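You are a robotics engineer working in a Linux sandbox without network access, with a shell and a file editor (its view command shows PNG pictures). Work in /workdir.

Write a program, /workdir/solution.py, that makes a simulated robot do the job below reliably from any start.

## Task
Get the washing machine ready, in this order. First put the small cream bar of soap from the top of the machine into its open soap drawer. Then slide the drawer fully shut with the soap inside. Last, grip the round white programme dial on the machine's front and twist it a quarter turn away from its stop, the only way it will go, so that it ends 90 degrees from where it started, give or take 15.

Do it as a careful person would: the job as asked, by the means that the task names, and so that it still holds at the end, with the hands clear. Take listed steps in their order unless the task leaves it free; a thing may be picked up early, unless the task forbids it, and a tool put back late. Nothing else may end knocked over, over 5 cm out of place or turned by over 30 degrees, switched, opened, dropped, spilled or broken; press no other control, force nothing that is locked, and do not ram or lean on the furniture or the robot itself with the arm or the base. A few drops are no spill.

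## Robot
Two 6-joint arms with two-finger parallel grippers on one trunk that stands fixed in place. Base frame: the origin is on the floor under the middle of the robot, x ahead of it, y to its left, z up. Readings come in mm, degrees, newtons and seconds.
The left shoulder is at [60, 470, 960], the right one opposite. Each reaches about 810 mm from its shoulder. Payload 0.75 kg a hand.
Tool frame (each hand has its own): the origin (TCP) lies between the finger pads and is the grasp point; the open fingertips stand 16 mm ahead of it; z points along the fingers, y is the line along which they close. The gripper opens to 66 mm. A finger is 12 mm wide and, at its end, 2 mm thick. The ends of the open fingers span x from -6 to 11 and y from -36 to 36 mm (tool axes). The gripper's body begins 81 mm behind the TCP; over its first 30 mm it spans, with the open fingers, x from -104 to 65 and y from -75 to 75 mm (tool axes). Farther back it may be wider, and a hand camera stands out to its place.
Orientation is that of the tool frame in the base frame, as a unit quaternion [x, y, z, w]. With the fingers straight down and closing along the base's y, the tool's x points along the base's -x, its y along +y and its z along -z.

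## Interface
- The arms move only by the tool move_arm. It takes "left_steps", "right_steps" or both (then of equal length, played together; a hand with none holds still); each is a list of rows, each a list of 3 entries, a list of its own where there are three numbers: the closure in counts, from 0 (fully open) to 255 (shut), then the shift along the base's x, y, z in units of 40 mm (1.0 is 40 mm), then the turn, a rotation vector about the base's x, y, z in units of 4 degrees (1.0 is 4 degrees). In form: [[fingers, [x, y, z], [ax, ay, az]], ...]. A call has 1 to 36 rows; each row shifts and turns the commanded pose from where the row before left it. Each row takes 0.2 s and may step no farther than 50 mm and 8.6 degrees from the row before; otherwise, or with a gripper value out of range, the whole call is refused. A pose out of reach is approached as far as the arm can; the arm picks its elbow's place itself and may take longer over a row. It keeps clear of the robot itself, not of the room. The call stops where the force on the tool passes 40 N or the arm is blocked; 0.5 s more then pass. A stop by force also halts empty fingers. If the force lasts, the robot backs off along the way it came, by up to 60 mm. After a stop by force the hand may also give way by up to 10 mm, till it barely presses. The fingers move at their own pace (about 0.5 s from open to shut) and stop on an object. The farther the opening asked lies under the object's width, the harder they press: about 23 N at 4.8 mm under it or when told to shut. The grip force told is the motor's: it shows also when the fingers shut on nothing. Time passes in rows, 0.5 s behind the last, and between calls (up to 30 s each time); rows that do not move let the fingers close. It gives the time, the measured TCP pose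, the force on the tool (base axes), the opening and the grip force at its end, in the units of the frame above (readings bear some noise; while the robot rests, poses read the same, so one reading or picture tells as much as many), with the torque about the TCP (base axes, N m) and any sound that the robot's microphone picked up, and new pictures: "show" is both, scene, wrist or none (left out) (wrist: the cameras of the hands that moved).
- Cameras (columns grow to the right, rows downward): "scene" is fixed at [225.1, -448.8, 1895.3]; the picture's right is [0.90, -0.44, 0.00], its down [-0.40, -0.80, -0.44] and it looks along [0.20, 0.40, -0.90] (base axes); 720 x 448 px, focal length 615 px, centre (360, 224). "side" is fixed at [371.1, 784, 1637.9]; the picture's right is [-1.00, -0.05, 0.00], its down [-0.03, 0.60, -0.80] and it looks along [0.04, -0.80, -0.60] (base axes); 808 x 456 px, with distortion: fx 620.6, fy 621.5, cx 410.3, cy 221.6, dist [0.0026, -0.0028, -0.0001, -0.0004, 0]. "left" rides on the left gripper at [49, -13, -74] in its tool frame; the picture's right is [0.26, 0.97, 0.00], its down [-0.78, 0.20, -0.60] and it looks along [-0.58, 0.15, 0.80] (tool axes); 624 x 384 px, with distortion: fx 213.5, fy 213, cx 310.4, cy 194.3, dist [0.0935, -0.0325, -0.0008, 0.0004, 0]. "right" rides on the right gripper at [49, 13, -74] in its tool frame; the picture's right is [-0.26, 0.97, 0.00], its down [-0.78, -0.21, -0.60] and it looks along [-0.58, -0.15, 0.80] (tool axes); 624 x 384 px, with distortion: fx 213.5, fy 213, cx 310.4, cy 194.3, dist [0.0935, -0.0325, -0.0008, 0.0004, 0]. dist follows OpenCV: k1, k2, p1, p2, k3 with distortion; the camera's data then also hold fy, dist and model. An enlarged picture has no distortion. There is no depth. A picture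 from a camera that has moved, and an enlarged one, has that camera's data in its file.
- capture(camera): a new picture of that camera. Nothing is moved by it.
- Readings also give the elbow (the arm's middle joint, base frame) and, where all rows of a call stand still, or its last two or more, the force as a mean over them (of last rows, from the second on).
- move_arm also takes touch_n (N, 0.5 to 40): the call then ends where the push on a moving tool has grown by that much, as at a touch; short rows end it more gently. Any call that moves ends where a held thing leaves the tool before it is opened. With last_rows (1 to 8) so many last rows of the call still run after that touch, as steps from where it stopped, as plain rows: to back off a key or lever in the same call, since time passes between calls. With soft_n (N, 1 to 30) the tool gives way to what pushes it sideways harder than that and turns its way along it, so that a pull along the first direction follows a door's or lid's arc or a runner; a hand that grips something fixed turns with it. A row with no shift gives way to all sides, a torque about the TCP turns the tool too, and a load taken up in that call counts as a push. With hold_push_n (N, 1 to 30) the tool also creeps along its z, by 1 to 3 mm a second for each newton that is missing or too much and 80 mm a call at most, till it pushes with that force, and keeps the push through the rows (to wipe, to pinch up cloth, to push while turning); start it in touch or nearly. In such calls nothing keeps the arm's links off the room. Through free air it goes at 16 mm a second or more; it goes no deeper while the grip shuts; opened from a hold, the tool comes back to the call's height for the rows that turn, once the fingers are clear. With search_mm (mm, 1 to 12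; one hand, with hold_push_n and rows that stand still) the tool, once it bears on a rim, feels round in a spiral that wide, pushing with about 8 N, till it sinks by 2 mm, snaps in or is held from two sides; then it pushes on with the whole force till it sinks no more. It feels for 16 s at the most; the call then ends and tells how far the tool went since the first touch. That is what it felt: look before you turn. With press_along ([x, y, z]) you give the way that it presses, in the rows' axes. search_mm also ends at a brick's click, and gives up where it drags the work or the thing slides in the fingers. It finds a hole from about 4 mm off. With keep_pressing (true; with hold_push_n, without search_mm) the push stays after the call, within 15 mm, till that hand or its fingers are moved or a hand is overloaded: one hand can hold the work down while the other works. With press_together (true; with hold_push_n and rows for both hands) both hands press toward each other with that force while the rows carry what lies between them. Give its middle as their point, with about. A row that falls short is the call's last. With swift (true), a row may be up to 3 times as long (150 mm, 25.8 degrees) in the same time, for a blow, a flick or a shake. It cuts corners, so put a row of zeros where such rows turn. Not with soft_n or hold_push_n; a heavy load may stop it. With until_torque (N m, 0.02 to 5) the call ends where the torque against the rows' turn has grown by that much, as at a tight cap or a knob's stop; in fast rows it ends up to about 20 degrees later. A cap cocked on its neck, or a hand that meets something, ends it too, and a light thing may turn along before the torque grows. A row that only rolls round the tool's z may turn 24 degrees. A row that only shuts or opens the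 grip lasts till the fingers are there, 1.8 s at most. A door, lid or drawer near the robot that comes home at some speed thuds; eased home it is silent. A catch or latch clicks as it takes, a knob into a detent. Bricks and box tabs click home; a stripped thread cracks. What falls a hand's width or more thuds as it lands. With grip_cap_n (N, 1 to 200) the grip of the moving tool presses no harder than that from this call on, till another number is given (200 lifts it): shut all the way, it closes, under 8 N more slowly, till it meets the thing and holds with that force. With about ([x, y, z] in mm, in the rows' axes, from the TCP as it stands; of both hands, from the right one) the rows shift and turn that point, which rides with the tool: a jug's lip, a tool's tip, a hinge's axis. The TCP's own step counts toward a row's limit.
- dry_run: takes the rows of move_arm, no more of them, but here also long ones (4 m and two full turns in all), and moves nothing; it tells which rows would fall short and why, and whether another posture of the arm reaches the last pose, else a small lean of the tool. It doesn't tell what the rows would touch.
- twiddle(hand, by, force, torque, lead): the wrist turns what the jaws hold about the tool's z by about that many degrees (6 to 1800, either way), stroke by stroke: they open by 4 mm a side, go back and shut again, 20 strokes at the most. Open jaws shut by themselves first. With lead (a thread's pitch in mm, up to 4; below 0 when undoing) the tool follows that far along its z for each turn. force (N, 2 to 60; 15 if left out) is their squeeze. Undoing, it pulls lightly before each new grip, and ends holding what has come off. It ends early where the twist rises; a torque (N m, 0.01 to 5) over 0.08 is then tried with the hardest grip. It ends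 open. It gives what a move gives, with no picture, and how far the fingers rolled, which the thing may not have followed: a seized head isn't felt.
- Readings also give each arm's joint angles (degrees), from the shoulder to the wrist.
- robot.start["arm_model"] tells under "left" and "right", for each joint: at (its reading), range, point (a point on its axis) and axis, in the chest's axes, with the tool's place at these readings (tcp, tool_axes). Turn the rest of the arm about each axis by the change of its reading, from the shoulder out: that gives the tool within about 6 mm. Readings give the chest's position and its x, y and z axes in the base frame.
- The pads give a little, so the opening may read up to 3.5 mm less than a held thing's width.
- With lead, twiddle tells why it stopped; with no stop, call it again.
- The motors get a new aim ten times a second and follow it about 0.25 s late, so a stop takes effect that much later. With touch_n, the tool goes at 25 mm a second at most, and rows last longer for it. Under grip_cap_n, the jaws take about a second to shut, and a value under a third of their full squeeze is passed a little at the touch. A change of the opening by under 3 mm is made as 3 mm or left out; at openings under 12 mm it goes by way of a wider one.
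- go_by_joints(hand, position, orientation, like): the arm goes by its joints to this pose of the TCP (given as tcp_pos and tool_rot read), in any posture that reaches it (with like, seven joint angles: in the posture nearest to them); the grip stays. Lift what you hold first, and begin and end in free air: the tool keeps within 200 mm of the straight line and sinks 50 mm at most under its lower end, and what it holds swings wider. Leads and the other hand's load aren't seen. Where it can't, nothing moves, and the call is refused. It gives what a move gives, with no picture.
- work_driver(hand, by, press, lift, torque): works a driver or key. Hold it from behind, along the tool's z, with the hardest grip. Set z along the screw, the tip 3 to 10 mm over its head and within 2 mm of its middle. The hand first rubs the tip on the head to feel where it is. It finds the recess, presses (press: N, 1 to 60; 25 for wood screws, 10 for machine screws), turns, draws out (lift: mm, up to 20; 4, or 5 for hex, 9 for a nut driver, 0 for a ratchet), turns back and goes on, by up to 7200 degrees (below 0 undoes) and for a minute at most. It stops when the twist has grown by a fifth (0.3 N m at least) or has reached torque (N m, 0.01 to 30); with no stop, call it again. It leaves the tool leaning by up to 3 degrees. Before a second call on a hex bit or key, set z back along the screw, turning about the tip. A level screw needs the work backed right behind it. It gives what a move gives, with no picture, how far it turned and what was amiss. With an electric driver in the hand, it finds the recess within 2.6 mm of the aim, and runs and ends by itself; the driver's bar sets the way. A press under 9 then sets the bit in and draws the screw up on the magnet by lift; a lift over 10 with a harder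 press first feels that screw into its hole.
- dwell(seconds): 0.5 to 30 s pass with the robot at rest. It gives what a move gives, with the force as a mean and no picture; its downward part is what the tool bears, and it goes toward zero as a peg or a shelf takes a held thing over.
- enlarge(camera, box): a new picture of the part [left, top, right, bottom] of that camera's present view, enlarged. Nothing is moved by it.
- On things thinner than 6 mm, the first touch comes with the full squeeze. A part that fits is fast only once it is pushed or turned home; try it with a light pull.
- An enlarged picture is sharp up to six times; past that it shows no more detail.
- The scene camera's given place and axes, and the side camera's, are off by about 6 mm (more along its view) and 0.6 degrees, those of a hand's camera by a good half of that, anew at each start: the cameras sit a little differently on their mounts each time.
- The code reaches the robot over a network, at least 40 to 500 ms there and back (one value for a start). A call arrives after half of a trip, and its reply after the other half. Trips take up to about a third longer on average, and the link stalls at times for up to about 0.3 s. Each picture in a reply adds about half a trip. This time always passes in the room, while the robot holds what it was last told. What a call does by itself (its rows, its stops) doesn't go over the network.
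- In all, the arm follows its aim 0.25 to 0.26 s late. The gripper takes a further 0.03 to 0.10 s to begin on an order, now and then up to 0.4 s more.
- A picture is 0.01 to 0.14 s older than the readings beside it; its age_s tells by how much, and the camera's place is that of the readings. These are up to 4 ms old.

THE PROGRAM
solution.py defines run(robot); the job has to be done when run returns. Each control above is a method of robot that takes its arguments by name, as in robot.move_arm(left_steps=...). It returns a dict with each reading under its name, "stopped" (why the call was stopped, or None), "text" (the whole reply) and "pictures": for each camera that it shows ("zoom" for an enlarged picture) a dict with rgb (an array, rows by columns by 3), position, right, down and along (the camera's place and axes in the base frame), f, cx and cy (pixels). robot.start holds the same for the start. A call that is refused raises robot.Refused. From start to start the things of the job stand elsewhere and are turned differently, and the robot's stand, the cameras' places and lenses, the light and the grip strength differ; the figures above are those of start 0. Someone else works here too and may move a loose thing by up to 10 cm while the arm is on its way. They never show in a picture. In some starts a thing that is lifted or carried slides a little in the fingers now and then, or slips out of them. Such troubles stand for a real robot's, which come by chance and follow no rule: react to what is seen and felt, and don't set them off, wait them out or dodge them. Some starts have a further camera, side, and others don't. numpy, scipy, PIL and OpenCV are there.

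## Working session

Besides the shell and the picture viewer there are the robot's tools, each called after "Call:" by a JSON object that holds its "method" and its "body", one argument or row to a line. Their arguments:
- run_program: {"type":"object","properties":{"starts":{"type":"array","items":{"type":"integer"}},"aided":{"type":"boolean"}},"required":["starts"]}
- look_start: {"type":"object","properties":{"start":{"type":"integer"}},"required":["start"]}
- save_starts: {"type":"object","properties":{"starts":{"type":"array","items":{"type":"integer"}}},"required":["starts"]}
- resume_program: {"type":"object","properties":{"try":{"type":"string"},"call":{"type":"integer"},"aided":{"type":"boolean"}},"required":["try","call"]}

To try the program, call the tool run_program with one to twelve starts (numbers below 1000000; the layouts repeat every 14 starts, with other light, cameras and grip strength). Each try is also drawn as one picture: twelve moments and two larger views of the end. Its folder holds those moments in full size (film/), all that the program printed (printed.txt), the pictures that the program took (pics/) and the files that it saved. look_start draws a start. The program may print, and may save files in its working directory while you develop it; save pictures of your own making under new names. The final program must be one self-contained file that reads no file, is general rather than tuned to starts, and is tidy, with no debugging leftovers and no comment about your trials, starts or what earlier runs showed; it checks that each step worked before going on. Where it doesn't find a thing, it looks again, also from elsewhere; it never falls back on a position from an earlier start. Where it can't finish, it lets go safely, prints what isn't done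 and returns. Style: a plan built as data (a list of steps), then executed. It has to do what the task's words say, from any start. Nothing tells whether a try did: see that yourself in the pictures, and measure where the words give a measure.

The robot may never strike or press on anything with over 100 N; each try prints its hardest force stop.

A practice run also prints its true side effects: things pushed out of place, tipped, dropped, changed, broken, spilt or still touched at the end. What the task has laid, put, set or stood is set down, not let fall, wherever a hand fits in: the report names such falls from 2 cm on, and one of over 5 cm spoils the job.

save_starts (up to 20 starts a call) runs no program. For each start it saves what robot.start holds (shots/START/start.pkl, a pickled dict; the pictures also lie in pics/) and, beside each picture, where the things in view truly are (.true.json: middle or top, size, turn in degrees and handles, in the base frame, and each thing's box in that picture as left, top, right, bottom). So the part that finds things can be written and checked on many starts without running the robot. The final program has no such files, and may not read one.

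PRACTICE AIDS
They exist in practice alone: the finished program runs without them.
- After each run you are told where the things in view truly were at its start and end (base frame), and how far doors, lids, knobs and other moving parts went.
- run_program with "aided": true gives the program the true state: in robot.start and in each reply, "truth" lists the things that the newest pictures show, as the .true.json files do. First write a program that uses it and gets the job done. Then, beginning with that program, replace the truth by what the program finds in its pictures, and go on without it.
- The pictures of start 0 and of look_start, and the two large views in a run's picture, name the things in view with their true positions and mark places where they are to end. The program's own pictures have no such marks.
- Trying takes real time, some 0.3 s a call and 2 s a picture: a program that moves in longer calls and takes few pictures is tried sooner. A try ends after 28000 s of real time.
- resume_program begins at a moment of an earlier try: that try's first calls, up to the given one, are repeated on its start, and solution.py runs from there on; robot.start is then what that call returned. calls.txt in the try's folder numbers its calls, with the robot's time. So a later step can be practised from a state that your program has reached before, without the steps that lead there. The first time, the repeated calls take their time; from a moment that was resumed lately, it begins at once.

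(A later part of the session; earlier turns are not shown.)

```bash
cd /workdir/dev; cat p4_see.py p5_hand.py
```

```text
# ---------------------------------------------------------------- finding things

def grid(*axes):
    return np.stack(np.meshgrid(*axes, indexing="ij"), -1).reshape(-1, len(axes))


def on_floor(x):
    """Pose(s) from x, y and a heading."""
    x = np.asarray(x, float)
    return frame(x * [1, 1, 0], turn(x[..., 2:] * [0, 0, 1]))


def find_machine(view, tilt=0.6):
    """The machine's place in the base frame and the camera's pose in the machine's frame, or None."""
    middle, spread = np.array([530.0, -170, 0]), [150, 150, 3, 6, 6, 9, tilt, tilt, tilt]

    def pose_of(x):
        return np.linalg.inv(view.pose @ nudge(x[..., 3:])) @ on_floor(middle + x[..., :3])

    guesses = grid(np.arange(-160, 161, 8), np.arange(-240, 241, 8), np.arange(-12, 13, 3), *[[0]] * 6)
    fits = [search(view, machine_in_view(slide), pose_of, spread, 6, [guesses], tries=4) for slide in (170, 130)]
    fit = max(fits, key=lambda fit: fit.merit)
    if fit.support < 0.35 or fit.count < 80:
        return None
    return on_floor(middle + fit.x[:3]), np.linalg.inv(fit.pose)


def find_slide(view, camera):
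    """How far the drawer stands out, or None if too little of its front's outline is seen."""
    pose, best = np.linalg.inv(camera), (0.0, None, 0.0)
    for slide in np.arange(0, 205, 1.0):
        outline = machine_in_view(slide, drawer_front_outline(slide))(pose)
        if len(outline) >= 10:
            here = trace(view, outline, pose)[0]
            edge, _, weight = match(view, outline, pose, 2)
            usable = view.index(here)[2]
            hits = (usable * weight * np.exp(-((edge - here) ** 2).sum(1) / 2)).sum()
            best = max(best, (hits, slide, hits / max(usable.sum(), 1)), key=lambda found: found[0])
    return best[1] if best[2] > 0.15 else None


def on_top(view, camera):
    """The pixels that lie well within the machine's top."""
    small = grid(np.arange(1.5, view.height + 2, 4), np.arange(1.5, view.width + 2, 4))[:, ::-1]
    points = view.on_plane(small, 2, TOP_Z, camera)
    inside = ((points[:, :2] > [3, TOP_Y[0] + 3]) & (points[:, :2] < [TOP_DEPTH - 40, TOP_Y[1] - 3])).all(1)
    inside &= (points - camera[:3, 3]) @ camera[:3, 2] > 0
    inside = cv2.erode(inside.reshape(len(np.unique(small[:, 1])), -1).astype(np.uint8), np.ones((3, 3), np.uint8))
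    return np.kron(inside, np.ones((4, 4), np.uint8))[:view.height, :view.width] > 0


class TopMap:
    """The machine's top as seen from above, made from one picture."""

    CELL = 2.0

    def __init__(self, view, camera, height):
        xs, ys = np.arange(6, TOP_DEPTH - 60, self.CELL), np.arange(TOP_Y[0] + 6, TOP_Y[1] - 6, self.CELL)
        self.points = grid(xs, ys, [TOP_Z + height]).reshape(len(xs), len(ys), 3)
        pixels = view.project(self.points.reshape(-1, 3), camera).reshape(len(xs), len(ys), 2)
        rows, columns, self.seen = view.index(pixels)
        self.seen &= on_top(view, camera)[rows, columns]
        self.colour = np.log(sample(view.rgb, pixels).astype(np.float32) + 8)
        self.edges = sample(np.linalg.norm(view.slope, axis=2), pixels)
        if self.seen.any():
            self.colour -= np.percentile(self.colour[self.seen], 60, axis=0)
        self.vivid = self.seen & (np.ptp(self.colour, axis=2) > 0.42)
        self.dark = self.seen & (self.colour.max(2) < -0.75)

    def grown(self, mask, by):
        return cv2.distanceTransform((~mask).astype(np.uint8), cv2.DIST_L2, 3) <= by / self.CELL


def find_obstacles(view, camera):
    """Coloured things that stand on the machine: x, y and radius of each. A cup's rim tells its place closely."""
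    top, found = TopMap(view, camera, 5), []
    vivid = cv2.morphologyEx(top.vivid.astype(np.uint8), cv2.MORPH_CLOSE, np.ones((5, 5), np.uint8))
    count, labels = cv2.connectedComponents(cv2.morphologyEx(vivid, cv2.MORPH_OPEN, np.ones((5, 5), np.uint8)))
    for label in range(1, count):
        points = top.points[labels == label][:, :2]
        if len(points) * top.CELL ** 2 < 900:
            continue
        away = unit(points.mean(0) - camera[:2, 3])
        depth = points @ away
        foot = points[depth < depth.min() + 60].mean(0)
        rim = search(view, lambda pose: ring([*foot, TOP_Z + CUP_HEIGHT], 2, CUP_RADIUS, -1),
                     lambda x: np.linalg.inv(camera) @ frame(x), [15, 15, 2], 4)
        is_cup = rim.support > 0.55 and rim.count > 16 and np.linalg.norm(rim.x) < 34
        found.append([*(foot + rim.x[:2]), CUP_RADIUS + 2] if is_cup else [*foot, 52.0])
    return np.array(found).reshape(-1, 3)


def merged(*lists):
    """All these obstacles, but none that is known roughly where the same one is known closely."""
    things = np.vstack(lists)
    same = np.linalg.norm(things[:, None, :2] - things[:, :2], axis=2) < 70
    return things[~(same & (things[:, 2] < things[:, 2:])).any(1)]


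def soap_spots(view, camera, most=3):
    """Places on the top (x, y and no heading) where something pale with fine detail lies, the likeliest first."""
    top = TopMap(view, camera, 12)
    plain = top.seen & ~top.grown(top.vivid, 16) & ~top.grown(top.dark, 8)
    reach = np.linalg.norm(top.points - camera[:3, 3], axis=2)
    plain &= reach ** 2 < 5 * view.focal[0] * (camera[2, 3] - TOP_Z)
    detail = np.where(plain, np.clip(top.edges - 3, 0, 10), 0).astype(np.float32)
    detail = cv2.GaussianBlur(detail, (0, 0), 20 / top.CELL)
    spots = []
    while len(spots) < most and detail.max() > 0.25:
        spots.append(top.points[np.unravel_index(detail.argmax(), detail.shape)] * [1, 1, 0])
        detail[np.linalg.norm(top.points[..., :2] - spots[-1][:2], axis=2) < 60] = 0
    return spots


def soap_at(x):
    return frame([0, 0, TOP_Z + SOAP_HALF[2]]) @ on_floor(x)


class Scope(NamedTuple):
    """How far from a guess the soap is sought, how doubtful the camera's pose is, and how much outline has to show."""
    around: float
    turned: float
    height: float
    tilt: float
    support: float


FROM_AFAR = Scope(around=40, turned=90, height=2, tilt=0.5, support=0.58)
FROM_ABOVE = Scope(around=45, turned=90, height=10, tilt=3, support=0.58)
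FROM_NEAR = Scope(around=16, turned=7.5, height=4, tilt=1.2, support=0.42)
AT_HAND = Scope(around=10, turned=7.5, height=2, tilt=0.5, support=0.35)


def soap_glare(view, pose):
    """The share of the soap's silhouette that is lost in overexposed white."""
    return view.glare(trace(view, soap_silhouette(pose), pose)[0])


def fit_soap(view, camera_of, guess, scope):
    """Fits the soap near a guess (x, y, heading) on the top: the fit and the soap's pose.

    camera_of(change) is the camera's pose; the fit's x is the change of its height and tilt."""
    def change_of(x):
        return np.concatenate([0 * x[..., :2], x[..., 3:], 0 * x[..., :1]], -1)

    def pose_of(x):
        return np.linalg.inv(camera_of(change_of(x))) @ soap_at(x[..., :3] + guess)

    steps = np.linspace(-scope.around, scope.around, 25)
    groups = [grid(steps, steps, [turned], [0], [0], [0]) for turned in np.arange(-scope.turned, scope.turned + 1, 7.5)]
    reach = max(3.0, 5 * view.focal[0] / np.linalg.norm(pose_of(np.zeros(6))[:3, 3]))
    fit = search(view.blue, soap_silhouette, pose_of, [60, 60, 500, scope.height, scope.tilt, scope.tilt], reach,
                 groups, tries=12)
    support = fit.support / (1 - 0.5 * soap_glare(view, fit.pose))
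    return fit._replace(x=change_of(fit.x), support=support), soap_at(fit.x[:3] + guess)


def fit_held_soap(view, tool, hold, up, shift, tilt):
    """The soap's pose in the fingers, where it may have sunk under its weight; as before if it isn't seen well.

    The tool's pose is given in the camera's frame."""
    def pose_of(x):
        return tool @ frame(x[..., :3] + x[..., 6:] * up) @ hold @ frame(axes=turn(x[..., 3:6]))

    if soap_glare(view, tool @ hold) > 0.2:
        return hold
    fit = search(view.blue, soap_silhouette, pose_of, [shift, 1, shift, 0.6 * tilt, tilt, 2, 10], 8, tries=16)
    return np.linalg.inv(tool) @ fit.pose if fit.support > 0.6 else hold


def soap_in_tray(view, camera, slide):
    """Tells whether the tray shows the soap's purple print, or a cream patch of about its size."""
    xs, ys = np.arange(TRAY_FRONT - slide + 6, -4, 1.0), np.arange(TRAY_WALLS[0][1] + 8, TRAY_WALLS[3][0] - 8, 1.0)
    if len(xs) < 80:
        return False
    pixels = view.project(grid(xs, ys, [RIM_Z]), camera).reshape(len(xs), len(ys), 2)
    seen = cv2.erode(view.index(pixels)[2].astype(np.uint8), np.ones((7, 7), np.uint8)) > 0
    colour = cv2.GaussianBlur(np.log(sample(view.rgb, pixels).astype(np.float32) + 25), (0, 0), 0.8)
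    purple = cv2.morphologyEx(colour[..., [0, 2]] - colour[..., 1:2], cv2.MORPH_TOPHAT, np.ones((11, 11), np.uint8))
    yellow = np.where(seen, colour @ np.float32([0.75, 0.25, -1]), np.float32(9))
    yellow = cv2.morphologyEx(yellow, cv2.MORPH_TOPHAT, np.ones((71, 1), np.uint8))
    cream = cv2.morphologyEx((seen & (yellow > 0.05)).astype(np.uint8), cv2.MORPH_OPEN, np.ones((17, 17), np.uint8))
    patch = cv2.connectedComponentsWithStats(cream)[2][1:, cv2.CC_STAT_AREA].max(initial=0)
    return bool((seen & (purple.min(2) > 0.042)).sum() > 50 or patch > 1350)


def read_dial(view, camera):
    """The angle of the dial's red pointer, clockwise from the top, or None."""
    fit = search(view, lambda pose: dial_outline(), lambda x: np.linalg.inv(camera) @ frame(x), [0.7, 1.5, 1.5], 4)
    angles, radii = np.radians(np.arange(0, 360, 2.0))[:, None], np.arange(9, 17.5, 1.0)
    points = np.stack([0 * angles * radii - DIAL_OUT, -np.sin(angles) * radii, DIAL_Z + np.cos(angles) * radii], -1)
    pixels = view.pixels(apply(fit.pose, points.reshape(-1, 3))).reshape(len(angles), -1, 2)
    red = np.log(sample(view.rgb, pixels).astype(np.float32) + 15) @ np.float32([1, -1, 0])
    ridge = np.where(view.index(pixels)[2], red - np.maximum(np.roll(red, 9, 0), np.roll(red, -9, 0)), 0).mean(1)
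    best = int(ridge.argmax())
    if ridge[best] < 0.08:
        return None
    near = np.arange(-5, 6)
    return float(wrap(2 * (best + np.average(near, weights=np.maximum(ridge[(best + near) % len(ridge)], 0)))))


# ---------------------------------------------------------------- the hand, in the machine's frame

def back(pose, by):
    """A pose drawn back along its fingers."""
    return pose @ frame([0, 0, -by])


def raised(pose, by):
    return frame([0, 0, by]) @ pose


class Hand:
    """The working hand. Its camera tells how its true pose differs from the one that is read."""

    def __init__(self, robot, arm, machine):
        self.robot, self.arm, self.machine = robot, arm, machine
        self.error = np.zeros(6)
        self.given_mount = np.linalg.inv(Arm(robot, arm.side).read_pose) @ View(robot.start["pictures"][arm.side]).pose
        self.mount, self.mount_fits = self.given_mount, []

    def true(self, read, error=None):
        error = self.error if error is None else error
        read = np.linalg.inv(self.machine) @ read
        return frame(read[:3, 3] + error[..., :3], turn(error[..., 3:]) @ read[:3, :3])

    def as_read(self, pose):
        return self.machine @ frame(pose[:3, 3] - self.error[:3], turn(-self.error[3:]) @ pose[:3, :3])

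    @property
    def pose(self):
        return self.true(self.arm.read_pose)

    def camera(self, view, change=np.zeros(6)):
        return self.true(view.pose @ np.linalg.inv(self.given_mount), self.error + change) @ self.mount

    def look(self):
        """A picture from the hand's camera, with the fingers masked."""
        view = View(self.robot.capture(camera=self.arm.side)["pictures"][self.arm.side])
        if len(self.mount_fits) < 4 and self.arm.gap > FULL_GAP - 3:
            self.calibrate(View(view.picture))
        view.masked = finger_mask(view, self.mount, self.arm.gap)
        return view

    def calibrate(self, view):
        """Finds the camera's true place on the hand from the fingers' outline."""
        outline = finger_outline(self.arm.gap)
        self.mount_fits.append(search(view, lambda pose: outline, lambda x: np.linalg.inv(self.given_mount @ nudge(x)),
                                      [3, 3, 6, 0.2, 0.2, 0.2], 8, tries=10))
        self.mount = np.linalg.inv(max(self.mount_fits, key=lambda fit: fit.merit).pose)

    def locate(self, view, slide, shift=7.0, tilt=2.5, outline=None):
        """Corrects the hand's pose by the machine's edges in a picture. Tells whether they were found."""
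        fit = search(view, machine_in_view(slide, outline), lambda x: np.linalg.inv(self.camera(view, x)),
                     [shift] * 3 + [tilt] * 3, 14, tries=12)
        found = fit.support > 0.42 and fit.count > 30
        if found:
            self.error = self.error + fit.x
        return found

    def posture(self, pose):
        return self.arm.posture(self.as_read(pose))

    def stretch(self, pose):
        return self.arm.stretch(self.as_read(pose))

    def route(self, poses):
        """The poses that the hand passes on its way through these."""
        postures = [self.arm.joints] + [self.posture(pose) for pose in poses]
        if any(posture is None for posture in postures):
            raise Trouble("a pose is out of the arm's reach")
        return [self.true(self.arm.chain(a + share * (b - a))[0])
                for a, b in zip(postures, postures[1:]) for share in np.linspace(0.1, 1, 10)]

    def drive(self, poses, speed, **options):
        postures = [self.posture(pose) for pose in poses]
        if any(posture is None for posture in postures):
            raise Trouble("a pose is out of the arm's reach")
        return self.arm.drive(postures, speed, **options)

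    def go(self, pose, speed=120.0, within=8.0):
        """Goes to a pose in free air, and corrects until the readings are within so many mm of it."""
        stops = 0
        for _ in range(5):
            stopped = self.drive([pose], speed)
            far, turned = apart(self.pose, pose)
            if far <= within and turned <= max(2.0, 0.6 * within):
                return
            stops += bool(stopped)
            speed = min(speed, 60.0) if stopped or far < 40 else speed
            if stops == 3:
                break
        if far > max(12.0, 2 * within) or turned > 10:
            raise Trouble(f"the hand stays {far:.0f} mm short of its place ({stopped or 'not stopped'})")
```

```bash
cd /workdir/dev; cat p6_job.py
```

```text
# ---------------------------------------------------------------- the job

PARKED = {"left": frame([300, 640, 1130], lean(20, 15)), "right": frame([280, -700, 1120], lean(0, 10))}
TOP_LOOKOUTS = [frame([-60, y, 1020], lean(heading, 14)) for y, heading in ((-30, 15), (-170, 10), (40, 45))]
FRONT_LOOKOUTS = [frame([-70, 60, 930], lean(30, 25)), frame([-45, 110, 950], lean(35, 20))]
OVER_TOP = [frame([60, -5, 912], lean(25, 32)), frame([60, 10, 945], lean(60, 32, 0, 180))]
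CROSSINGS = [frame([x, y, 935], lean(heading, 33, -5, 180))
             for x, y, heading in ((10, 100, 65), (-15, 90, 70), (-50, 95, 80), (-80, 110, 85))]
DIAL_TURN = 90.0


class Touch(NamedTuple):
    """A way to go at the soap, with the hand's pose in the soap's frame, and the stroke that it makes from there."""
    kind: str
    cost: float
    pose: np.ndarray
    stroke: tuple = (0, 0, 0)


def tip_at(position, axes):
    return frame(position, axes) @ frame([-3, 0, -16])


def takes():
    """Grips across the soap towards one end, so that its other end reaches down into the drawer."""
    for pitch, roll in grid((36, 39, 42), (0, 4, -4, 8, -8)):
        pose = frame([-16, 0, 11.5 + 0.45 * abs(roll)], lean(0, pitch, roll))
        yield Touch("take", 0.8 * (pitch - 36) + 2.5 * abs(roll), pose)


def fetches():
    """Pinches of one end, square or askew, which reach farther and serve to draw the soap nearer."""
    for pitch, skew in grid((42, 48, 54, 59), (0, 12, -12, 24, -24)):
        (length, width, _), sin, cos = SOAP_HALF, np.sin(np.radians(abs(skew))), np.cos(np.radians(skew))
        tip = [width * sin - length * cos + 13, np.sign(skew) * sin * (length - (width * sin + 6.5) / cos), 1.5]
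        pose = frame(axes=turn([0, 0, skew])) @ tip_at(tip, lean(0, pitch))
        yield Touch("fetch", 60 + 0.8 * (pitch - 42) + 0.7 * abs(skew), pose)


def swings():
    """Pushes on the side of the soap's far end, which turn it lengthwise to the arm."""
    for pitch, side, slant in grid((30, 38, 46), (1, -1), (0, 20)):
        pose = tip_at([27, -38 * side, 1], lean(side * (90 - slant), pitch))
        yield Touch("swing", 200 + 0.5 * pitch, pose, (0, 52 * side, 0))


def hover(pose):
    """Where the hand first looks at a touch: drawn back, higher, and leaning no more than 48 degrees."""
    excess = max(0.0, np.degrees(np.arccos(-pose[2, 2])) - 48)
    return raised(back(pose @ frame(axes=turn([0, excess, 0])), 100), 20)


class Job:
    """What is known of the room, and the steps of the job. Poses are in the machine's frame."""

    def __init__(self, robot):
        self.robot, self.arm = robot, Arm(robot, "right")
        self.arms = {"left": Arm(robot, "left"), "right": self.arm}
        self.hand = self.slide = self.hold = self.dial_start = None
        self.obstacles, self.fixed_cameras = np.zeros((0, 3)), {}
        self.stretch_limit, self.push, self.dial_way, self.regrips = 599.0, 9.0, 1, 2
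        self.surveyed = self.let_go = self.stowed = self.latched = self.shut = self.dial_set = self.clear = False

    # -- looking

    def picture(self, camera):
        return View(self.robot.capture(camera=camera)["pictures"][camera])

    def park(self, side):
        arm = self.arms[side]
        arm.drive([arm.posture(PARKED[side])], 200)

    def survey(self):
        """Finds the machine, how far its drawer stands out, and what stands on it."""
        self.park("left")
        self.park("right")
        for name in ("scene", "side", "right"):
            if name not in self.robot.start["pictures"]:
                continue
            if name == "right":
                self.arm.drive([self.arm.posture(frame([330, -200, 1120], lean(20, 10)))], 200)
            view = self.picture(name)
            found = find_machine(view, 2.5 if name == "right" else 0.6)
            self.slide = find_slide(view, found[1]) if found else None
            if self.slide is not None:
                break
        else:
            raise Trouble("no camera shows the machine and its drawer")
        machine, camera = found
        if name != "right":
            self.fixed_cameras[name] = camera
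        self.obstacles = find_obstacles(view, camera)
        self.hand = Hand(self.robot, self.arm, machine)

    def look_round(self):
        """Adds the things on the top that only the hand's camera shows."""
        for lookout in (TOP_LOOKOUTS[2], TOP_LOOKOUTS[0]):
            self.travel(lookout, 200, 25)
            view = self.hand.look()
            if self.hand.locate(view, self.slide, 12, 3):
                self.surveyed = True
                self.obstacles = merged(self.obstacles, find_obstacles(view, self.hand.camera(view)))
                return
        raise Trouble("the hand's camera doesn't find the machine")

    def spot_soap(self, view, camera_of, guesses, scope):
        """The soap's pose and the change that it asks of the camera's; None if too little of its outline shows."""
        found = [fit_soap(view, camera_of, guess, scope) for guess in guesses]
        found = [(fit, soap) for fit, soap in found if fit.support > scope.support and fit.count >= 40]
        if found:
            fit, soap = max(found, key=lambda pair: pair[0].merit)
            return soap, fit.x
        return None

    def find_soap(self):
        """Looks for the soap on the top, from several places if need be."""
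        hand = self.hand
        for lookout in TOP_LOOKOUTS:
            self.travel(lookout, speed=200, within=25)
            view = hand.look()
            hand.locate(view, self.slide, 12, 3)
            spots = soap_spots(view, hand.camera(view), 2)
            found = self.spot_soap(view, lambda x: hand.camera(view, x), spots, FROM_AFAR)
            if found:
                return found[0]
            for name, camera in self.fixed_cameras.items():
                view = self.picture(name)
                found = self.spot_soap(view, lambda x: camera @ nudge(0 * x), soap_spots(view, camera), FROM_AFAR)
                if found:
                    return found[0]
        raise Trouble("the soap is not to be seen on the machine")

    def see_soap_again(self, soap, scope):
        """The soap's pose, if it still lies about there. The hand's height and tilt are corrected by it."""
        hand, guess = self.hand, np.r_[soap[:2, 3], turn_of(soap[:3, :3])[2]]
        for _ in range(3):
            view = hand.look()
            seen, change = self.spot_soap(view, lambda x: hand.camera(view, x), [guess], scope) or (None, None)
            if seen is not None and apart(seen, soap)[0] <= 1.3 * scope.around:
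                hand.error = hand.error + change
                return seen if seen[:3, 0] @ soap[:3, 0] > 0 else seen @ frame(axes=turn([0, 0, 180]))
        raise Trouble("the soap is no longer seen where it lay")

    # -- moving

    def room_along(self, poses):
        return min(clearance(passed, self.obstacles) for passed in self.hand.route(poses))

    def travel(self, pose, speed=120.0, within=15.0):
        """Goes to a pose, by a higher way where the straight one passes too near to something."""
        hand = self.hand
        room = min(20.0, clearance(hand.pose, self.obstacles) - 2, clearance(pose, self.obstacles) - 2)
        for rise in (0, 40, 80, 120):
            detour = [raised(back(end, 0.5 * rise), 0.6 * rise) for end in (hand.pose, pose)] if rise else []
            if self.room_along(detour + [pose]) >= room:
                break
        else:
            raise Trouble("something stands in the hand's way")
        if detour:
            hand.drive(detour, speed)
        hand.go(pose, speed, within)

    def back_off(self):
        """Lets go of anything but the soap, and draws the hand back into free air."""
        if not self.has_soap():
            self.let_go, self.hold = self.let_go or self.hold is not None, None
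            self.arm.set_gap(FULL_GAP)
        if self.hand and self.hand.pose[2, 3] < TOP_Z + 90:
            drawn = back(self.hand.pose, 40)
            self.hand.drive([drawn, raised(drawn, 35)], 80)

    def holding(self):
        return self.arm.closure == 255 and 38 < self.arm.gap < 54

    def has_soap(self):
        return self.hold is not None and self.holding()

    # -- taking the soap

    def bearing(self, point):
        """The heading and distance of a point from the shoulder."""
        way = point[:2] - apply(np.linalg.inv(self.hand.machine), self.arm.shoulder)[:2]
        return np.degrees(np.arctan2(way[1], way[0])), np.linalg.norm(way)

    def choose_touch(self, soap):
        """The best way to go at the soap where it lies, and the soap's pose with its x pointing away from the hand."""
        hand, rated = self.hand, []
        for end in (soap, soap @ frame(axes=turn([0, 0, 180]))):
            askew = wrap(turn_of(end[:3, :3])[2] - self.bearing(end[:, 3])[0])
            for touch in (*takes(), *fetches(), *swings()):
                if touch.kind == "swing" and not 40 < -askew * np.sign(touch.stroke[1]) < 100:
                    continue
                pose = end @ touch.pose
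                poses = [hover(pose), back(pose, 48), pose, end @ frame(touch.stroke) @ touch.pose]
                stretch = max(map(hand.stretch, poses))
                room = min(clearance(passed, self.obstacles) for passed in poses)
                if stretch < self.stretch_limit - 12 * (touch.kind == "take") and room > 3:
                    cost = touch.cost + max(0, stretch - 550) + 3 * max(0, stretch - 588) + 2 * max(0, 25 - room)
                    rated.append((cost, touch, end, poses))
        for _, touch, end, poses in sorted(rated, key=lambda option: option[0]):
            if all(posture is not None and posture[4] > 8 for posture in map(hand.posture, poses)):
                return touch, end
        raise Trouble("the soap lies where the hand can't get at it")

    def close_in(self, soap):
        """Brings the hand to the soap in stages and looks at each. Returns the touch and the soap's pose."""
        touch, soap = self.choose_touch(soap)
        self.travel(hover(soap @ touch.pose), 150)
        touch, soap = self.choose_touch(self.see_soap_again(soap, FROM_ABOVE))
        self.travel(back(soap @ touch.pose, 48), 80, 4)
        soap = self.see_soap_again(soap, FROM_NEAR)
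        if touch.kind == "swing":
            self.arm.set_gap(0)
        self.hand.go(soap @ touch.pose, 40, 3)
        return touch, self.see_soap_again(soap, AT_HAND) if touch.kind == "take" else soap

    def take_soap(self):
        """One go at the soap. It ends lifted in a grip that suits the drawer, or lying better for the next go."""
        hand = self.hand
        if self.let_go and self.soap_in_drawer():
            return
        soap = self.find_soap()
        self.let_go = False
        touch, soap = self.close_in(soap)
        if touch.kind == "swing":
            hand.drive([soap @ frame(touch.stroke) @ touch.pose], 40, touching=True)
            hand.drive([raised(back(hand.pose, 40), 35)], 80)
            self.arm.set_gap(FULL_GAP)
            return
        self.arm.set_gap(0)
        self.arm.wait(2)
        if touch.kind == "fetch" and self.arm.gap > 20:
            start, end = hand.pose, self.free_place(self.grip_on(soap))
            hand.drive([raised(blend(start, end, share), 4) for share in np.linspace(0.15, 1, 7)], 60, touching=True)
            self.back_off()
            return
        if not self.holding():
            raise Trouble("the fingers did not close on the soap's sides")
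        self.hold = self.grip_on(soap)
        hand.go(raised(back(hand.pose, 20), 15), 60, 12)
        self.check_grip()

    def grip_on(self, soap):
        """The soap's pose in the tool frame, once the fingers have squared and centred it."""
        hold = np.linalg.inv(self.hand.pose) @ soap
        along = unit(hold[:3, 0] * [1, 0, 1] * np.sign(hold[2, 0]))
        return frame(hold[:3, 3] * [1, 0, 1], np.column_stack([along, [0, 1, 0], np.cross(along, [0, 1, 0])]))

    def check_grip(self):
        if not self.has_soap():
            raise Trouble("the soap slipped out of the fingers")

    def see_hold(self, shift=2.5, tilt=3.0):
        """Checks how the soap sits in the fingers. Returns the picture, with the soap masked."""
        hand, view = self.hand, self.hand.look()
        self.arm.wait()
        self.check_grip()
        self.hold = fit_held_soap(view, np.linalg.inv(hand.mount), self.hold, hand.pose[2, :3], shift, tilt)
        view.masked = view.masked | cover(view, apply(np.linalg.inv(hand.mount) @ self.hold, soap_corners()))
        return view

    def free_place(self, hold):
        """The hand's pose with the soap on a free part of the top, from where it is easily taken."""
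        here, rated = self.hand.pose, []
        for x, y, askew in grid(np.arange(70, 200, 30), np.arange(-160, 61, 30), (24, -24)):
            heading, distance = self.bearing(np.array([x, y]))
            pose = soap_at([x, y, heading + askew]) @ np.linalg.inv(hold)
            room = min(clearance(blend(here, pose, share), self.obstacles) for share in (0.25, 0.5, 0.75, 1))
            rated.append((np.dot(apart(here, pose), [1, 2]) + 5 * max(0, distance - 645) + 6 * max(0, 40 - room), pose))
        return min(rated, key=lambda option: option[0])[1]

    def lay_soap_down(self):
        hand, place = self.hand, self.free_place(self.hold) @ self.hold
        self.travel(raised(place @ np.linalg.inv(self.hold), 30), 80, 6)
        hand.locate(self.see_hold(), self.slide, 5, 1.5)
        hand.drive([place @ np.linalg.inv(self.hold)], 30, touching=True)
        self.hold = None
        self.back_off()

    # -- stowing the soap

    def over_drawer(self, y, z, pitch):
        return frame([TRAY_FRONT - self.slide + 63, y, z], lean(90, pitch, -10, 180))

    def over_bay(self, pitch, height):
        """The hand's pose with the soap's lower end at a height in or over the wide bay."""
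        low = apply(frame(axes=self.over_drawer(0, 0, pitch)[:3, :3]) @ self.hold, soap_corners()).min(0)
        lowest = RIM_Z + 5 - 81 * np.cos(np.radians(pitch)) + 104 * np.sin(np.radians(pitch))
        return self.over_drawer(WIDE_BAY_Y[0] + max(9 - low[1], 32), max(height - low[2], lowest), pitch)

    def cross_to_drawer(self):
        """Takes the soap from over the top to over the wide bay, as near to their common corner as there is room."""
        end = self.over_drawer(205, 915, 33)
        crossing = max(CROSSINGS, key=lambda pose: min(20.0, self.room_along([pose, end])))
        if self.room_along([crossing, end]) < 5 or self.hand.drive([crossing, end], 120):
            self.check_grip()
            self.travel(end, 120, 20)

    def stow_soap(self):
        """Carries the soap over the top and the drawer, and sets it down on one end in the wide bay."""
        hand, gripped = self.hand, self.hold
        for pose in OVER_TOP:
            self.travel(pose, 120, 20)
            self.check_grip()
        self.see_hold(7, 8)
        if self.regrips and apart(self.hold, gripped)[0] > 8:
            self.regrips -= 1
            self.lay_soap_down()
            raise Trouble("the soap slid in the fingers, and is laid down for a new grip")
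        self.cross_to_drawer()
        located = hand.locate(self.see_hold(), self.slide, 10, 3)
        hand.go(self.over_bay(33, RIM_Z + 18), 80, 5)
        if not hand.locate(self.see_hold(), self.slide, 5, 1.5) and not located:
            raise Trouble("the hand's camera doesn't find the drawer")
        hand.go(self.over_bay(27, FLOOR_Z + 35), 50, 4)
        hand.locate(self.see_hold(), self.slide, 3, 1)
        place = self.over_bay(26, FLOOR_Z)
        for _ in range(2):
            if hand.pose[2, 3] > place[2, 3] + 5:
                hand.drive([place], 25, touching=True)
        self.arm.set_gap(self.arm.gap + 12)
        self.hold, self.let_go = None, True
        hand.go(self.over_drawer(place[1, 3], 900, 30), 50, 15)
        if not self.soap_in_drawer():
            raise Trouble("the soap is not to be seen in the drawer")

    def soap_in_drawer(self):
        """Looks down into the drawer, from two places if need be."""
        self.arm.set_gap(FULL_GAP)
        for y in (215, 165):
            self.travel(self.over_drawer(y, 900, 30), 100, 20)
            view = self.hand.look()
            if self.see_drawer(view, 8, 2.5) and soap_in_tray(view, self.hand.camera(view), self.slide):
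                self.stowed = True
                break
        return self.stowed

    # -- the drawer

    def see_drawer(self, view, shift, tilt):
        """Finds the hand by the machine's fixed edges, and then how far the drawer stands out."""
        if not self.hand.locate(view, self.slide, shift, tilt, fixed_outline(self.slide)):
            return False
        slide = find_slide(view, self.hand.camera(view))
        if slide is not None:
            self.slide = slide
        return slide is not None

    def pushing(self, slide, off=0.0):
        """The hand's pose with its shut fingertips on the drawer's front. It leans more as the machine comes nearer."""
        return frame([-slide - off - 15, 140, 806], lean(10, float(np.interp(slide, [25, 170], [60, 5]))))

    def ease_home(self):
        """Pushes the drawer on in short steps until the push grows; once its catch has clicked, a little is enough."""
        inward, pushes = self.hand.machine[:3, 0], []
        for _ in range(40):
            reply = self.arm.inch(1.5 * inward)
            self.latched = self.latched or "click" in str(reply.get("heard"))
            pushes.append(-self.arm.reading("ft_force") @ inward)
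            if reply["stopped"] or pushes[-1] - np.median(pushes[-7:]) > (3 if self.latched else self.push):
                return

    def shut_drawer(self):
        """Slides the drawer most of the way in, eases it home, and looks whether it is flush."""
        hand, start = self.hand, self.pushing(self.slide, 14)
        self.travel(raised(start, 80), 120, 8)
        hand.locate(hand.look(), self.slide, 8, 2.5)
        self.arm.set_gap(0)
        hand.go(raised(start, 45), 80, 6)
        hand.go(start, 50, 8)
        if self.slide > 30:
            hand.drive([self.pushing(slide) for slide in np.linspace(self.slide, 25, 8)], 60)
        self.ease_home()
        self.slide, self.push = max(0.0, -hand.pose[0, 3] - 15), self.push + 6
        drawn = frame([-30, 0, 10]) @ hand.pose
        hand.drive([drawn, raised(drawn, 70)], 80)
        self.arm.set_gap(FULL_GAP)
        for lookout in FRONT_LOOKOUTS:
            self.travel(lookout, 120, 15)
            self.shut = self.see_drawer(hand.look(), 10, 3) and self.slide <= (9 if self.latched else 2)
            if self.shut:
                self.slide = 0.0
                return
        raise Trouble("the drawer is not seen to be shut")

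    # -- the dial

    def at_dial(self, off=0.0, pitch=74.0):
        """The hand's pose with the middle of its pads on the dial's axis."""
        return frame([-12 - off, 0, DIAL_Z], lean(0, pitch, 0, 180)) @ frame([-2, 0, -8])

    def see_dial(self):
        """How far the dial's pointer stands from where it was first seen."""
        hand = self.hand
        for off, pitch in ((32, 74), (42, 66)):
            hand.go(self.at_dial(off, pitch), 100, 6)
            view = hand.look()
            located = hand.locate(view, self.slide, 4, 1.5) or hand.locate(view, self.slide, 6, 0.5, dial_outline())
            angle = read_dial(view, hand.camera(view)) if located else None
            if angle is not None:
                self.dial_start = angle if self.dial_start is None else self.dial_start
                return wrap(angle - self.dial_start)
        raise Trouble("the dial's pointer is not to be seen")

    def turn_dial(self):
        hand = self.hand
        self.travel(raised(self.at_dial(50, 58), 30), 120, 8)
        hand.locate(hand.look(), self.slide, 9, 3)
        turned = self.see_dial()
        for _ in range(3):
            rest = self.dial_way * DIAL_TURN - turned
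            if abs(rest) > 7:
                blocked = self.twist(rest)
                turned = self.see_dial()
                if blocked and abs(turned) < 6:
                    self.dial_way = -self.dial_way
        self.dial_set = abs(abs(turned) - DIAL_TURN) <= 10
        if not self.dial_set:
            raise Trouble(f"the dial stands {abs(turned):.0f} degrees from where it started")

    def twist(self, by):
        """Grips the dial, rolls the hand about its axis, and lets go. Tells whether the dial resisted."""
        hand, stopped = self.hand, None
        hand.go(self.at_dial(18), 50, 3)
        hand.go(self.at_dial(), 30, 3)
        self.arm.set_gap(0)
        self.arm.wait(2)
        if self.holding():
            gripped = frame([0, 0, -DIAL_Z]) @ hand.pose
            angles = np.linspace(0, by, 2 + int(abs(by) / 4))[1:]
            poses = [frame([0, 0, DIAL_Z], turn([angle, 0, 0])) @ gripped for angle in angles]
            stopped = hand.drive(poses, 40, touching=True, until_torque=0.8)
            self.arm.relax()
        self.arm.set_gap(FULL_GAP)
        hand.go(frame([-32, 0, 0]) @ hand.pose, 40, 12)
        return bool(stopped)

    # -- the end

    def withdraw(self):
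        self.travel(frame([-110, -30, 960], lean(10, 35, 0, 180)), 120, 30)
        self.clear = True

    def give_up(self):
        """Lays down what is held, and takes the hand away."""
        if self.has_soap():
            self.travel(OVER_TOP[-1], 120, 20)
            self.lay_soap_down()
        if self.hand:
            self.withdraw()


# ---------------------------------------------------------------- the plan

class Step(NamedTuple):
    name: str
    act: Callable
    done: Callable
    tries: int


PLAN = [
    Step("find the washing machine", Job.survey, lambda job: job.hand is not None, 2),
    Step("see what stands on it", Job.look_round, lambda job: job.surveyed, 2),
    Step("take the soap", Job.take_soap, lambda job: job.has_soap() or job.stowed, 12),
    Step("put the soap into the drawer", Job.stow_soap, lambda job: job.stowed, 7),
    Step("shut the drawer", Job.shut_drawer, lambda job: job.shut, 3),
    Step("turn the dial a quarter turn", Job.turn_dial, lambda job: job.dial_set, 3),
    Step("take the hand away", Job.withdraw, lambda job: job.clear, 2),
]


def attempt(job, name, act):
    """Runs an action, and tells whether it ended without trouble."""
    try:
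        act(job)
    except (Trouble, job.robot.Refused) as trouble:
        print(f"{name}: {trouble}")
        return False
    return True


def run(robot):
    """Works on the first step of the plan that isn't done, until none is left or one has used up its tries."""
    job, tries = Job(robot), Counter()
    while left := [step for step in PLAN if not step.done(job)]:
        step = left[0]
        tries[step.name] += 1
        if tries[step.name] > step.tries:
            attempt(job, "let go", Job.give_up)
            print("Not done:", "; ".join(step.name for step in PLAN if not step.done(job)))
            return
        if not attempt(job, step.name, step.act):
            attempt(job, "back off", Job.back_off)
    print("The soap is in the drawer, the drawer is shut and the dial is turned.")
```

```bash
cd /workdir/dev; for f in t31.py t33.py t34.py t35.py dev_log.py dev_job.py lib.py build.sh show.py; do echo "=== $f"; cat $f; done
```

```text
=== t31.py
exec(open('show.py').read().split("if __name__")[0])
exec(open('p5_hand.py').read())
import json
D='/workdir/runs/045_start4015/pics/'
def pic(n):
    p=json.load(open(D+n+'.json'));p['rgb']=cv2.imread(D+n+'.png')[...,::-1];return p
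E0=entries('046_start4015')[0]
class A: gap=66.1
h=Hand.__new__(Hand);h.arm=A();h.error=np.zeros(6);h.given_mount=E0['given'];h.mount=h.given_mount;h.mount_fits=[]
v=View(pic('004_scene'));h.machine,cam=find_machine(v)
def look(n,gap=66.1):
    A.gap=gap;v=View(pic(n+'_right'))
    if len(h.mount_fits)<4 and gap>63:h.calibrate(View(v.picture))
    v.masked=finger_mask(v,h.mount,gap);return v
_s=search;last=[0]
def search(*a,**k):
    last[0]=_s(*a,**k);return last[0]
def loc(v,*a):
    r=h.locate(v,170,*a);print('locate',r,h.error,'fit',last[0].x,'sup %.2f n %d'%(last[0].support,last[0].count))
loc(look('007'),12,3);loc(look('009'),12,3);anchor=h.error.copy()
guess=np.array([132.7,-124.3,75.2])
for n,sc in (('013',FROM_ABOVE),('015',FROM_NEAR),('022',AT_HAND)):
    v=look(n);f,s=fit_soap(v,lambda x:h.camera(v,x),guess,sc);h.error=h.error+f.x
    guess=np.r_[s[:2,3],turn_of(s[:3,:3])[2]];print(n,guess,f.x,'%.2f'%f.support,h.error)
drift=h.error.copy()
hold=entries('046_start4015')[11];hold=np.linalg.inv(hold['hand'])@hold['soap']
def held(n):
    v=look(n,47.1);v.masked=v.masked|cover(v,apply(np.linalg.inv(h.mount)@hold,soap_corners()));return v
if __name__=='__main__':
  for name,e in (('drift',drift),('anchor',anchor)):
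    for n,a in (('034',(10,3)),('038',(5,1.5)),('049',(10,3))):
        h.error=e.copy();print(name,n,end=' ');loc(held(n),*a)
=== t33.py
exec(open('show.py').read().split("if __name__")[0])
import glob,collections
S=collections.defaultdict(list);D=[]
for f in sorted(glob.glob('../runs/0[2-4]*/log.pkl')):
    r=f.split('/')[2];L=entries(r);anchor=np.zeros(6);k=0
    for i,e in enumerate(L):
        if 'error_after' not in e: continue
        tag=e['tag'].split('/')[0];z=e['hand'][2,3]
        if tag=='see_hold': tag+='1' if z>905 else '2' if z>865 else '3'
        if tag=='shut_drawer': tag+='1' if z<905 else '2'
        if e.get('support',0)>.5:
            S[tag].append(np.r_[e['error_after']-e['error'],e['error_after']-anchor,e['support']])
            D.append(dict(r=r,i=i,tag=tag,pic=e['pic'],masked=e['masked'],hand=e['hand'],mount=e['mount'],error=e['error'],good=e['error_after'],anchor=anchor,slide=e['slide'],support=e['support']))
            anchor=e['error_after']
for t,a in S.items():
    a=np.array(a);print('%-15s'%t,len(a),'rms',np.sqrt((a[:,:6]**2).mean(0)),'max',np.abs(a[:,:6]).max(0),'| anchor rms',np.sqrt((a[:,6:12]**2).mean(0)),'sup',np.percentile(a[:,12],[0,10,50]).round(2).tolist())
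pickle.dump(D,open('loc_set.pkl','wb'));print(len(D))
=== t34.py
exec(open('show.py').read().split("if __name__")[0])
D=pickle.load(open('loc_set.pkl','rb'))
PR=dict(look_round=(12,3),find_soap=(12,3),see_hold1=(10,3),see_hold2=(5,1.5),soap_in_drawer=(8,2.5),shut_drawer1=(8,2.5),shut_drawer2=(10,3),turn_dial=(9,3),see_dial=(4,1.5))
RN=np.random.default_rng(5)
def pose_fn(e,err):
    h=e['hand'];e0=e['error']
    def f(x):
        tot=err+x
        return np.linalg.inv(frame(h[:3,3]-e0[:3]+tot[...,:3],turn(tot[...,3:])@turn(-e0[3:])@h[:3,:3])@e['mount'])
    return f
part=int(sys.argv[1]);rng=np.random.default_rng(part);R=[];t0=time.time()
for e in [e for e in D if e['tag'] in('see_hold1','turn_dial','shut_drawer2','see_dial','soap_in_drawer')][part::2]:
    if time.time()-t0>520: break
    v=viewof(e);sh,ti=PR[e['tag']];sp=np.repeat([sh,ti],3).astype(float)
    start=e['good']+rng.normal(size=6)*sp*1.0
    ol=machine_in_view(e['slide'],fixed_outline(e['slide']) if e['tag'] in('soap_in_drawer','shut_drawer2') else None)
    P=pose_fn(e,start);out={}
    def go(name,centre,gs,ps,reach):
        f=search(v,ol,P,ps,reach,[np.vstack([centre,centre+RN.normal(size=(3000,6))*gs])],tries=12)
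        d=start+f.x-e['good'];out[name]=(f.merit,f.support,np.linalg.norm(d[:3]),np.linalg.norm(d[3:]));return f
    f=go('a',0*sp,sp,sp,14)
    if f.support<0.66 or max(out['a'][2]/4,out['a'][3]/2)>1:
        go('b',0*sp,sp,sp,14);go('w1.4',0*sp,1.4*sp,1.4*sp,14);go('w2',0*sp,2*sp,2*sp,14)
        go('loc',f.x,np.array([5,5,5,2,2,2]),1.4*sp,7);go('w1.4r20',0*sp,1.4*sp,1.4*sp,22)
    R.append((e['r'],e['i'],e['tag'],e['support'],out))
pickle.dump(R,open(f't34_{part}.pkl','wb'));print(len(R))
=== t35.py
import pickle,numpy as np
R=pickle.load(open('t34_0.pkl','rb'))+pickle.load(open('t34_1.pkl','rb'))
for combo in (['a'],['a','b'],['a','w1.4'],['a','w2'],['a','loc'],['a','w1.4r20'],['a','w1.4','w2'],['a','w1.4','loc'],['a','b','w1.4','w2'],['a','b','w1.4','w2','loc','w1.4r20']):
  for good in (.55,.65):
    miss=wrong=0;W=[]
    for r in R:
        best=None
        for n in combo:
            if n in r[4]: best=r[4][n] if best is None else max(best,r[4][n])
            if best[1]>good: break
        if best[1]<=.42: miss+=1
        elif best[2]>5 or best[3]>2.5: wrong+=1;W.append((r[2][:6],round(float(best[1]),2),round(best[2]),round(best[3])))
    print(combo,good,'miss',miss,'wrong',wrong,W if len(W)<8 and good==.65 else '')
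=== dev_log.py
import pickle as _pk
np.set_printoptions(precision=1,suppress=True,linewidth=220)
_F=open('dev.txt','w');_LOG=[];_S={}
def note(*a): print(*a,file=_F,flush=True)
def _truth(r):
    if r.get('truth'):
        for t in r['truth']: _S[t['name'].split()[-1]]=t
def _wrap(cls,name,after):
    f=getattr(cls,name)
    def g(self,*a,**k):
        r=f(self,*a,**k);after(self,r,*a,**k);return r
    setattr(cls,name,g)
def _look(h,v,*a,**k):
    import inspect
    tag='/'.join(f.function for f in inspect.stack()[2:4])
    _LOG.append(dict(tag=tag,pic=v.picture,masked=v.masked,camera=h.camera(v),hand=h.pose,mount=h.mount,gap=h.arm.gap,error=h.error.copy(),q=h.arm.joints,J=h.arm.chain(h.arm.joints)[1],machine=h.machine,given=h.given_mount,truth={k:v for k,v in _S.items() if k!='fit'}))
    _pk.dump(_LOG,open('log.pkl','wb'));note('look',len(_LOG)-1,tag,'hand',h.pose[:3,3],'gap',h.arm.gap,'mount',(h.mount-h.given_mount)[:3,3])
_wrap(Hand,'look',_look)
def _loc(h,r,v,slide,*a,**k):
    note('  locate',r,h.error,'sup %.2f n %d'%(_S['fit'].support,_S['fit'].count))
    _LOG[-1].update(camera_after=h.camera(v),slide=slide,error_after=h.error.copy(),support=_S['fit'].support,count=_S['fit'].count);_save()
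def _save(): _pk.dump(_LOG,open('log.pkl','wb'))
_wrap(Hand,'locate',_loc)
def _drv(h,r,poses,speed,**k):
    A=h.arm;note('  drive',poses[-1][:3,3],'err',h.pose[:3,3]-poses[-1][:3,3],'%.1f deg'%apart(h.pose,poses[-1])[1],'q',A.joints.round(),'F',A.reading('ft_force').round(),'st %.0f'%h.stretch(poses[-1]),'t',A.reply['clock'],(r or '')[:90],[f'{k}: {v}' for k,v in A.reply.items() if 'sound' in k or 'hear' in k] or '')
_wrap(Hand,'drive',_drv)
_wrap(Arm,'send',lambda A,r,*a,**k:_truth(r))
_search=search
def search(*a,**k):
    _S['fit']=_search(*a,**k);return _S['fit']

=== dev_job.py
def _soapnote():
    t=_S.get('soap');return (np.array(t['centre'])-_S['O'],wrap(t['yaw']+90,180),t['tilt']) if t and 'O' in _S else ''
def _spot(j,r,view,*a,**k):
    f=_S['fit'];note('  spot',None if r is None else (r[0][:2,3],turn_of(r[0][:3,:3])[2].round(1),r[1][2:5]),'lastfit %.2f n %d'%(f.support,f.count),'true',_soapnote())
    if r is not None and _LOG and _LOG[-1]['pic'] is view.picture: _LOG[-1].update(soap=r[0],camera_after=j.hand.camera(view,r[1]));_save()
_wrap(Job,'spot_soap',_spot)
def _ct(j,r,soap):
    t,e=r;b=j.bearing(e[:,3]);note('  touch',t.kind,'pitch %.0f'%np.degrees(np.arccos(-t.pose[2,2])),'skew %.0f'%np.degrees(np.arctan2(t.pose[1,2],t.pose[0,2])),'d %.0f rel %.0f'%(b[1],wrap(turn_of(e[:3,:3])[2]-b[0])),'st %.0f'%j.hand.stretch(e@t.pose),'room %.0f'%clearance(e@t.pose,j.obstacles))
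_wrap(Job,'choose_touch',_ct)
def _past(j,r,*a):
    note('  hold',j.hold[:3,3],'sup %.2f'%_S['fit'].support,'ang %.1f'%np.degrees(np.arccos(j.hold[2,0])),'soap est',(j.hand.pose@j.hold)[:3,3],'true',_soapnote());_LOG[-1].update(soap=j.hand.pose@j.hold);_save()
_wrap(Job,'see_hold',_past)
_wrap(Job,'grip_on',lambda j,r,*a:note('  grip',r[:3,3],'ang %.1f'%np.degrees(np.arccos(r[2,0])),'gap',j.arm.gap,j.arm.reading('grip_force')))
_wrap(Job,'see_drawer',lambda j,r,*a:(note('  drawer',r,j.slide,'true',_S.get('drawer',{}).get('now'),_soapnote()),_LOG[-1].update(slide=j.slide),_save()))
def _fn(name,after):
    f=globals()[name]
    def g(*a,**k):
        r=f(*a,**k);after(r,*a,**k);return r
    globals()[name]=g
_fn('find_slide',lambda r,*a:note('  find_slide',r))
_fn('soap_in_tray',lambda r,*a:note('  tray',r))
_fn('read_dial',lambda r,*a:note('  dial',r,'true',_S.get('dial',{}).get('now')))
_fn('find_obstacles',lambda r,*a:note('  obstacles',r.round().tolist()))
def _sent(A,r,rows,**k):
    extra={k:v for k,v in r.items() if not k.startswith(('left_','right_','chest')) and k not in('text','pictures','clock','truth','stops so far','stopped') and 'allow a turn' not in k and v}
    if extra: note('    reply',str(extra)[:300])
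_wrap(Arm,'send',_sent)
_wrap(Arm,'inch',lambda A,r,d:note('  inch','tcp',A.read_pose[:3,3],'F',A.reading('ft_force'),'t',A.reply['clock']))
_attempt=attempt
def attempt(job,name,act):
    note('==',name);r=_attempt(job,name,act)
    if not r: note('== FAILED',name)
    return r
_print=print
def print(*a,**k):
    _print(*a,**k)
    if 'file' not in k: _print('PRINT',*a,file=_F,flush=True)
_run=run
def run(robot):
    _truth(robot.start)
    if 'drawer' in _S:_S['O']=np.array(_S['drawer']['handles'][0])+[194,-185,-751]
    cap=robot.capture
    def capture(**k):
        r=cap(**k);_truth(r);return r
    robot.capture=capture
    _run(robot)
=== lib.py
for _f in ('p0_head.py','p1_fit.py','p2_models.py','p3_arm.py','p4_see.py'): exec(open('/workdir/dev/'+_f).read())
from data import *
from util import montage
import time
np.set_printoptions(precision=1,suppress=True,linewidth=200)
def draw(view,outline,pose,col=(255,0,0),scale=1,img=None):
    im=cv2.resize(view.rgb,None,fx=scale,fy=scale,interpolation=cv2.INTER_CUBIC) if img is None else img
    if len(outline)==0: return im
    here=trace(view,outline,pose)[0];ok=view.index(here)[2]
    for u in here[ok]:
        cv2.circle(im,tuple(np.rint(((u+.5)*scale-.5)*16).astype(int)),12,col,-1,cv2.LINE_AA,4)
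    return im
=== build.sh
#!/bin/bash
cd /workdir/dev; cat "$@" > ../solution.py
=== show.py
exec(open('/workdir/dev/lib.py').read())
import sys,pickle
def entries(r): return pickle.load(open(f'/workdir/runs/{r}/log.pkl','rb'))
def viewof(e):
    v=View(e['pic']);v.masked=e['masked'];return v
if __name__=='__main__':
    ims=[]
    for a in sys.argv[2:]:
        r,_,idx=a.partition(':');L=entries(r)
        for i in (map(int,idx.split(',')) if idx else range(len(L))):
            e=L[i];v=viewof(e);im=v.rgb.copy()
            cs,_=cv2.findContours(v.masked.astype(np.uint8),cv2.RETR_LIST,cv2.CHAIN_APPROX_NONE);cv2.drawContours(im,cs,-1,(0,200,255),1)
            cam=e.get('camera_after',e['camera']);P=np.linalg.inv(cam)
            draw(v,machine_in_view(e.get('slide',170))(P),P,img=im)
            if 'soap' in e: draw(v,soap_silhouette(P@e['soap']),P@e['soap'],(0,160,0),img=im)
            cv2.putText(im,f"{r} {i}",(4,14),0,.45,(0,0,255),1);ims.append(im)
    montage(ims,3,'/tmp/m.png',float(sys.argv[1]))
```

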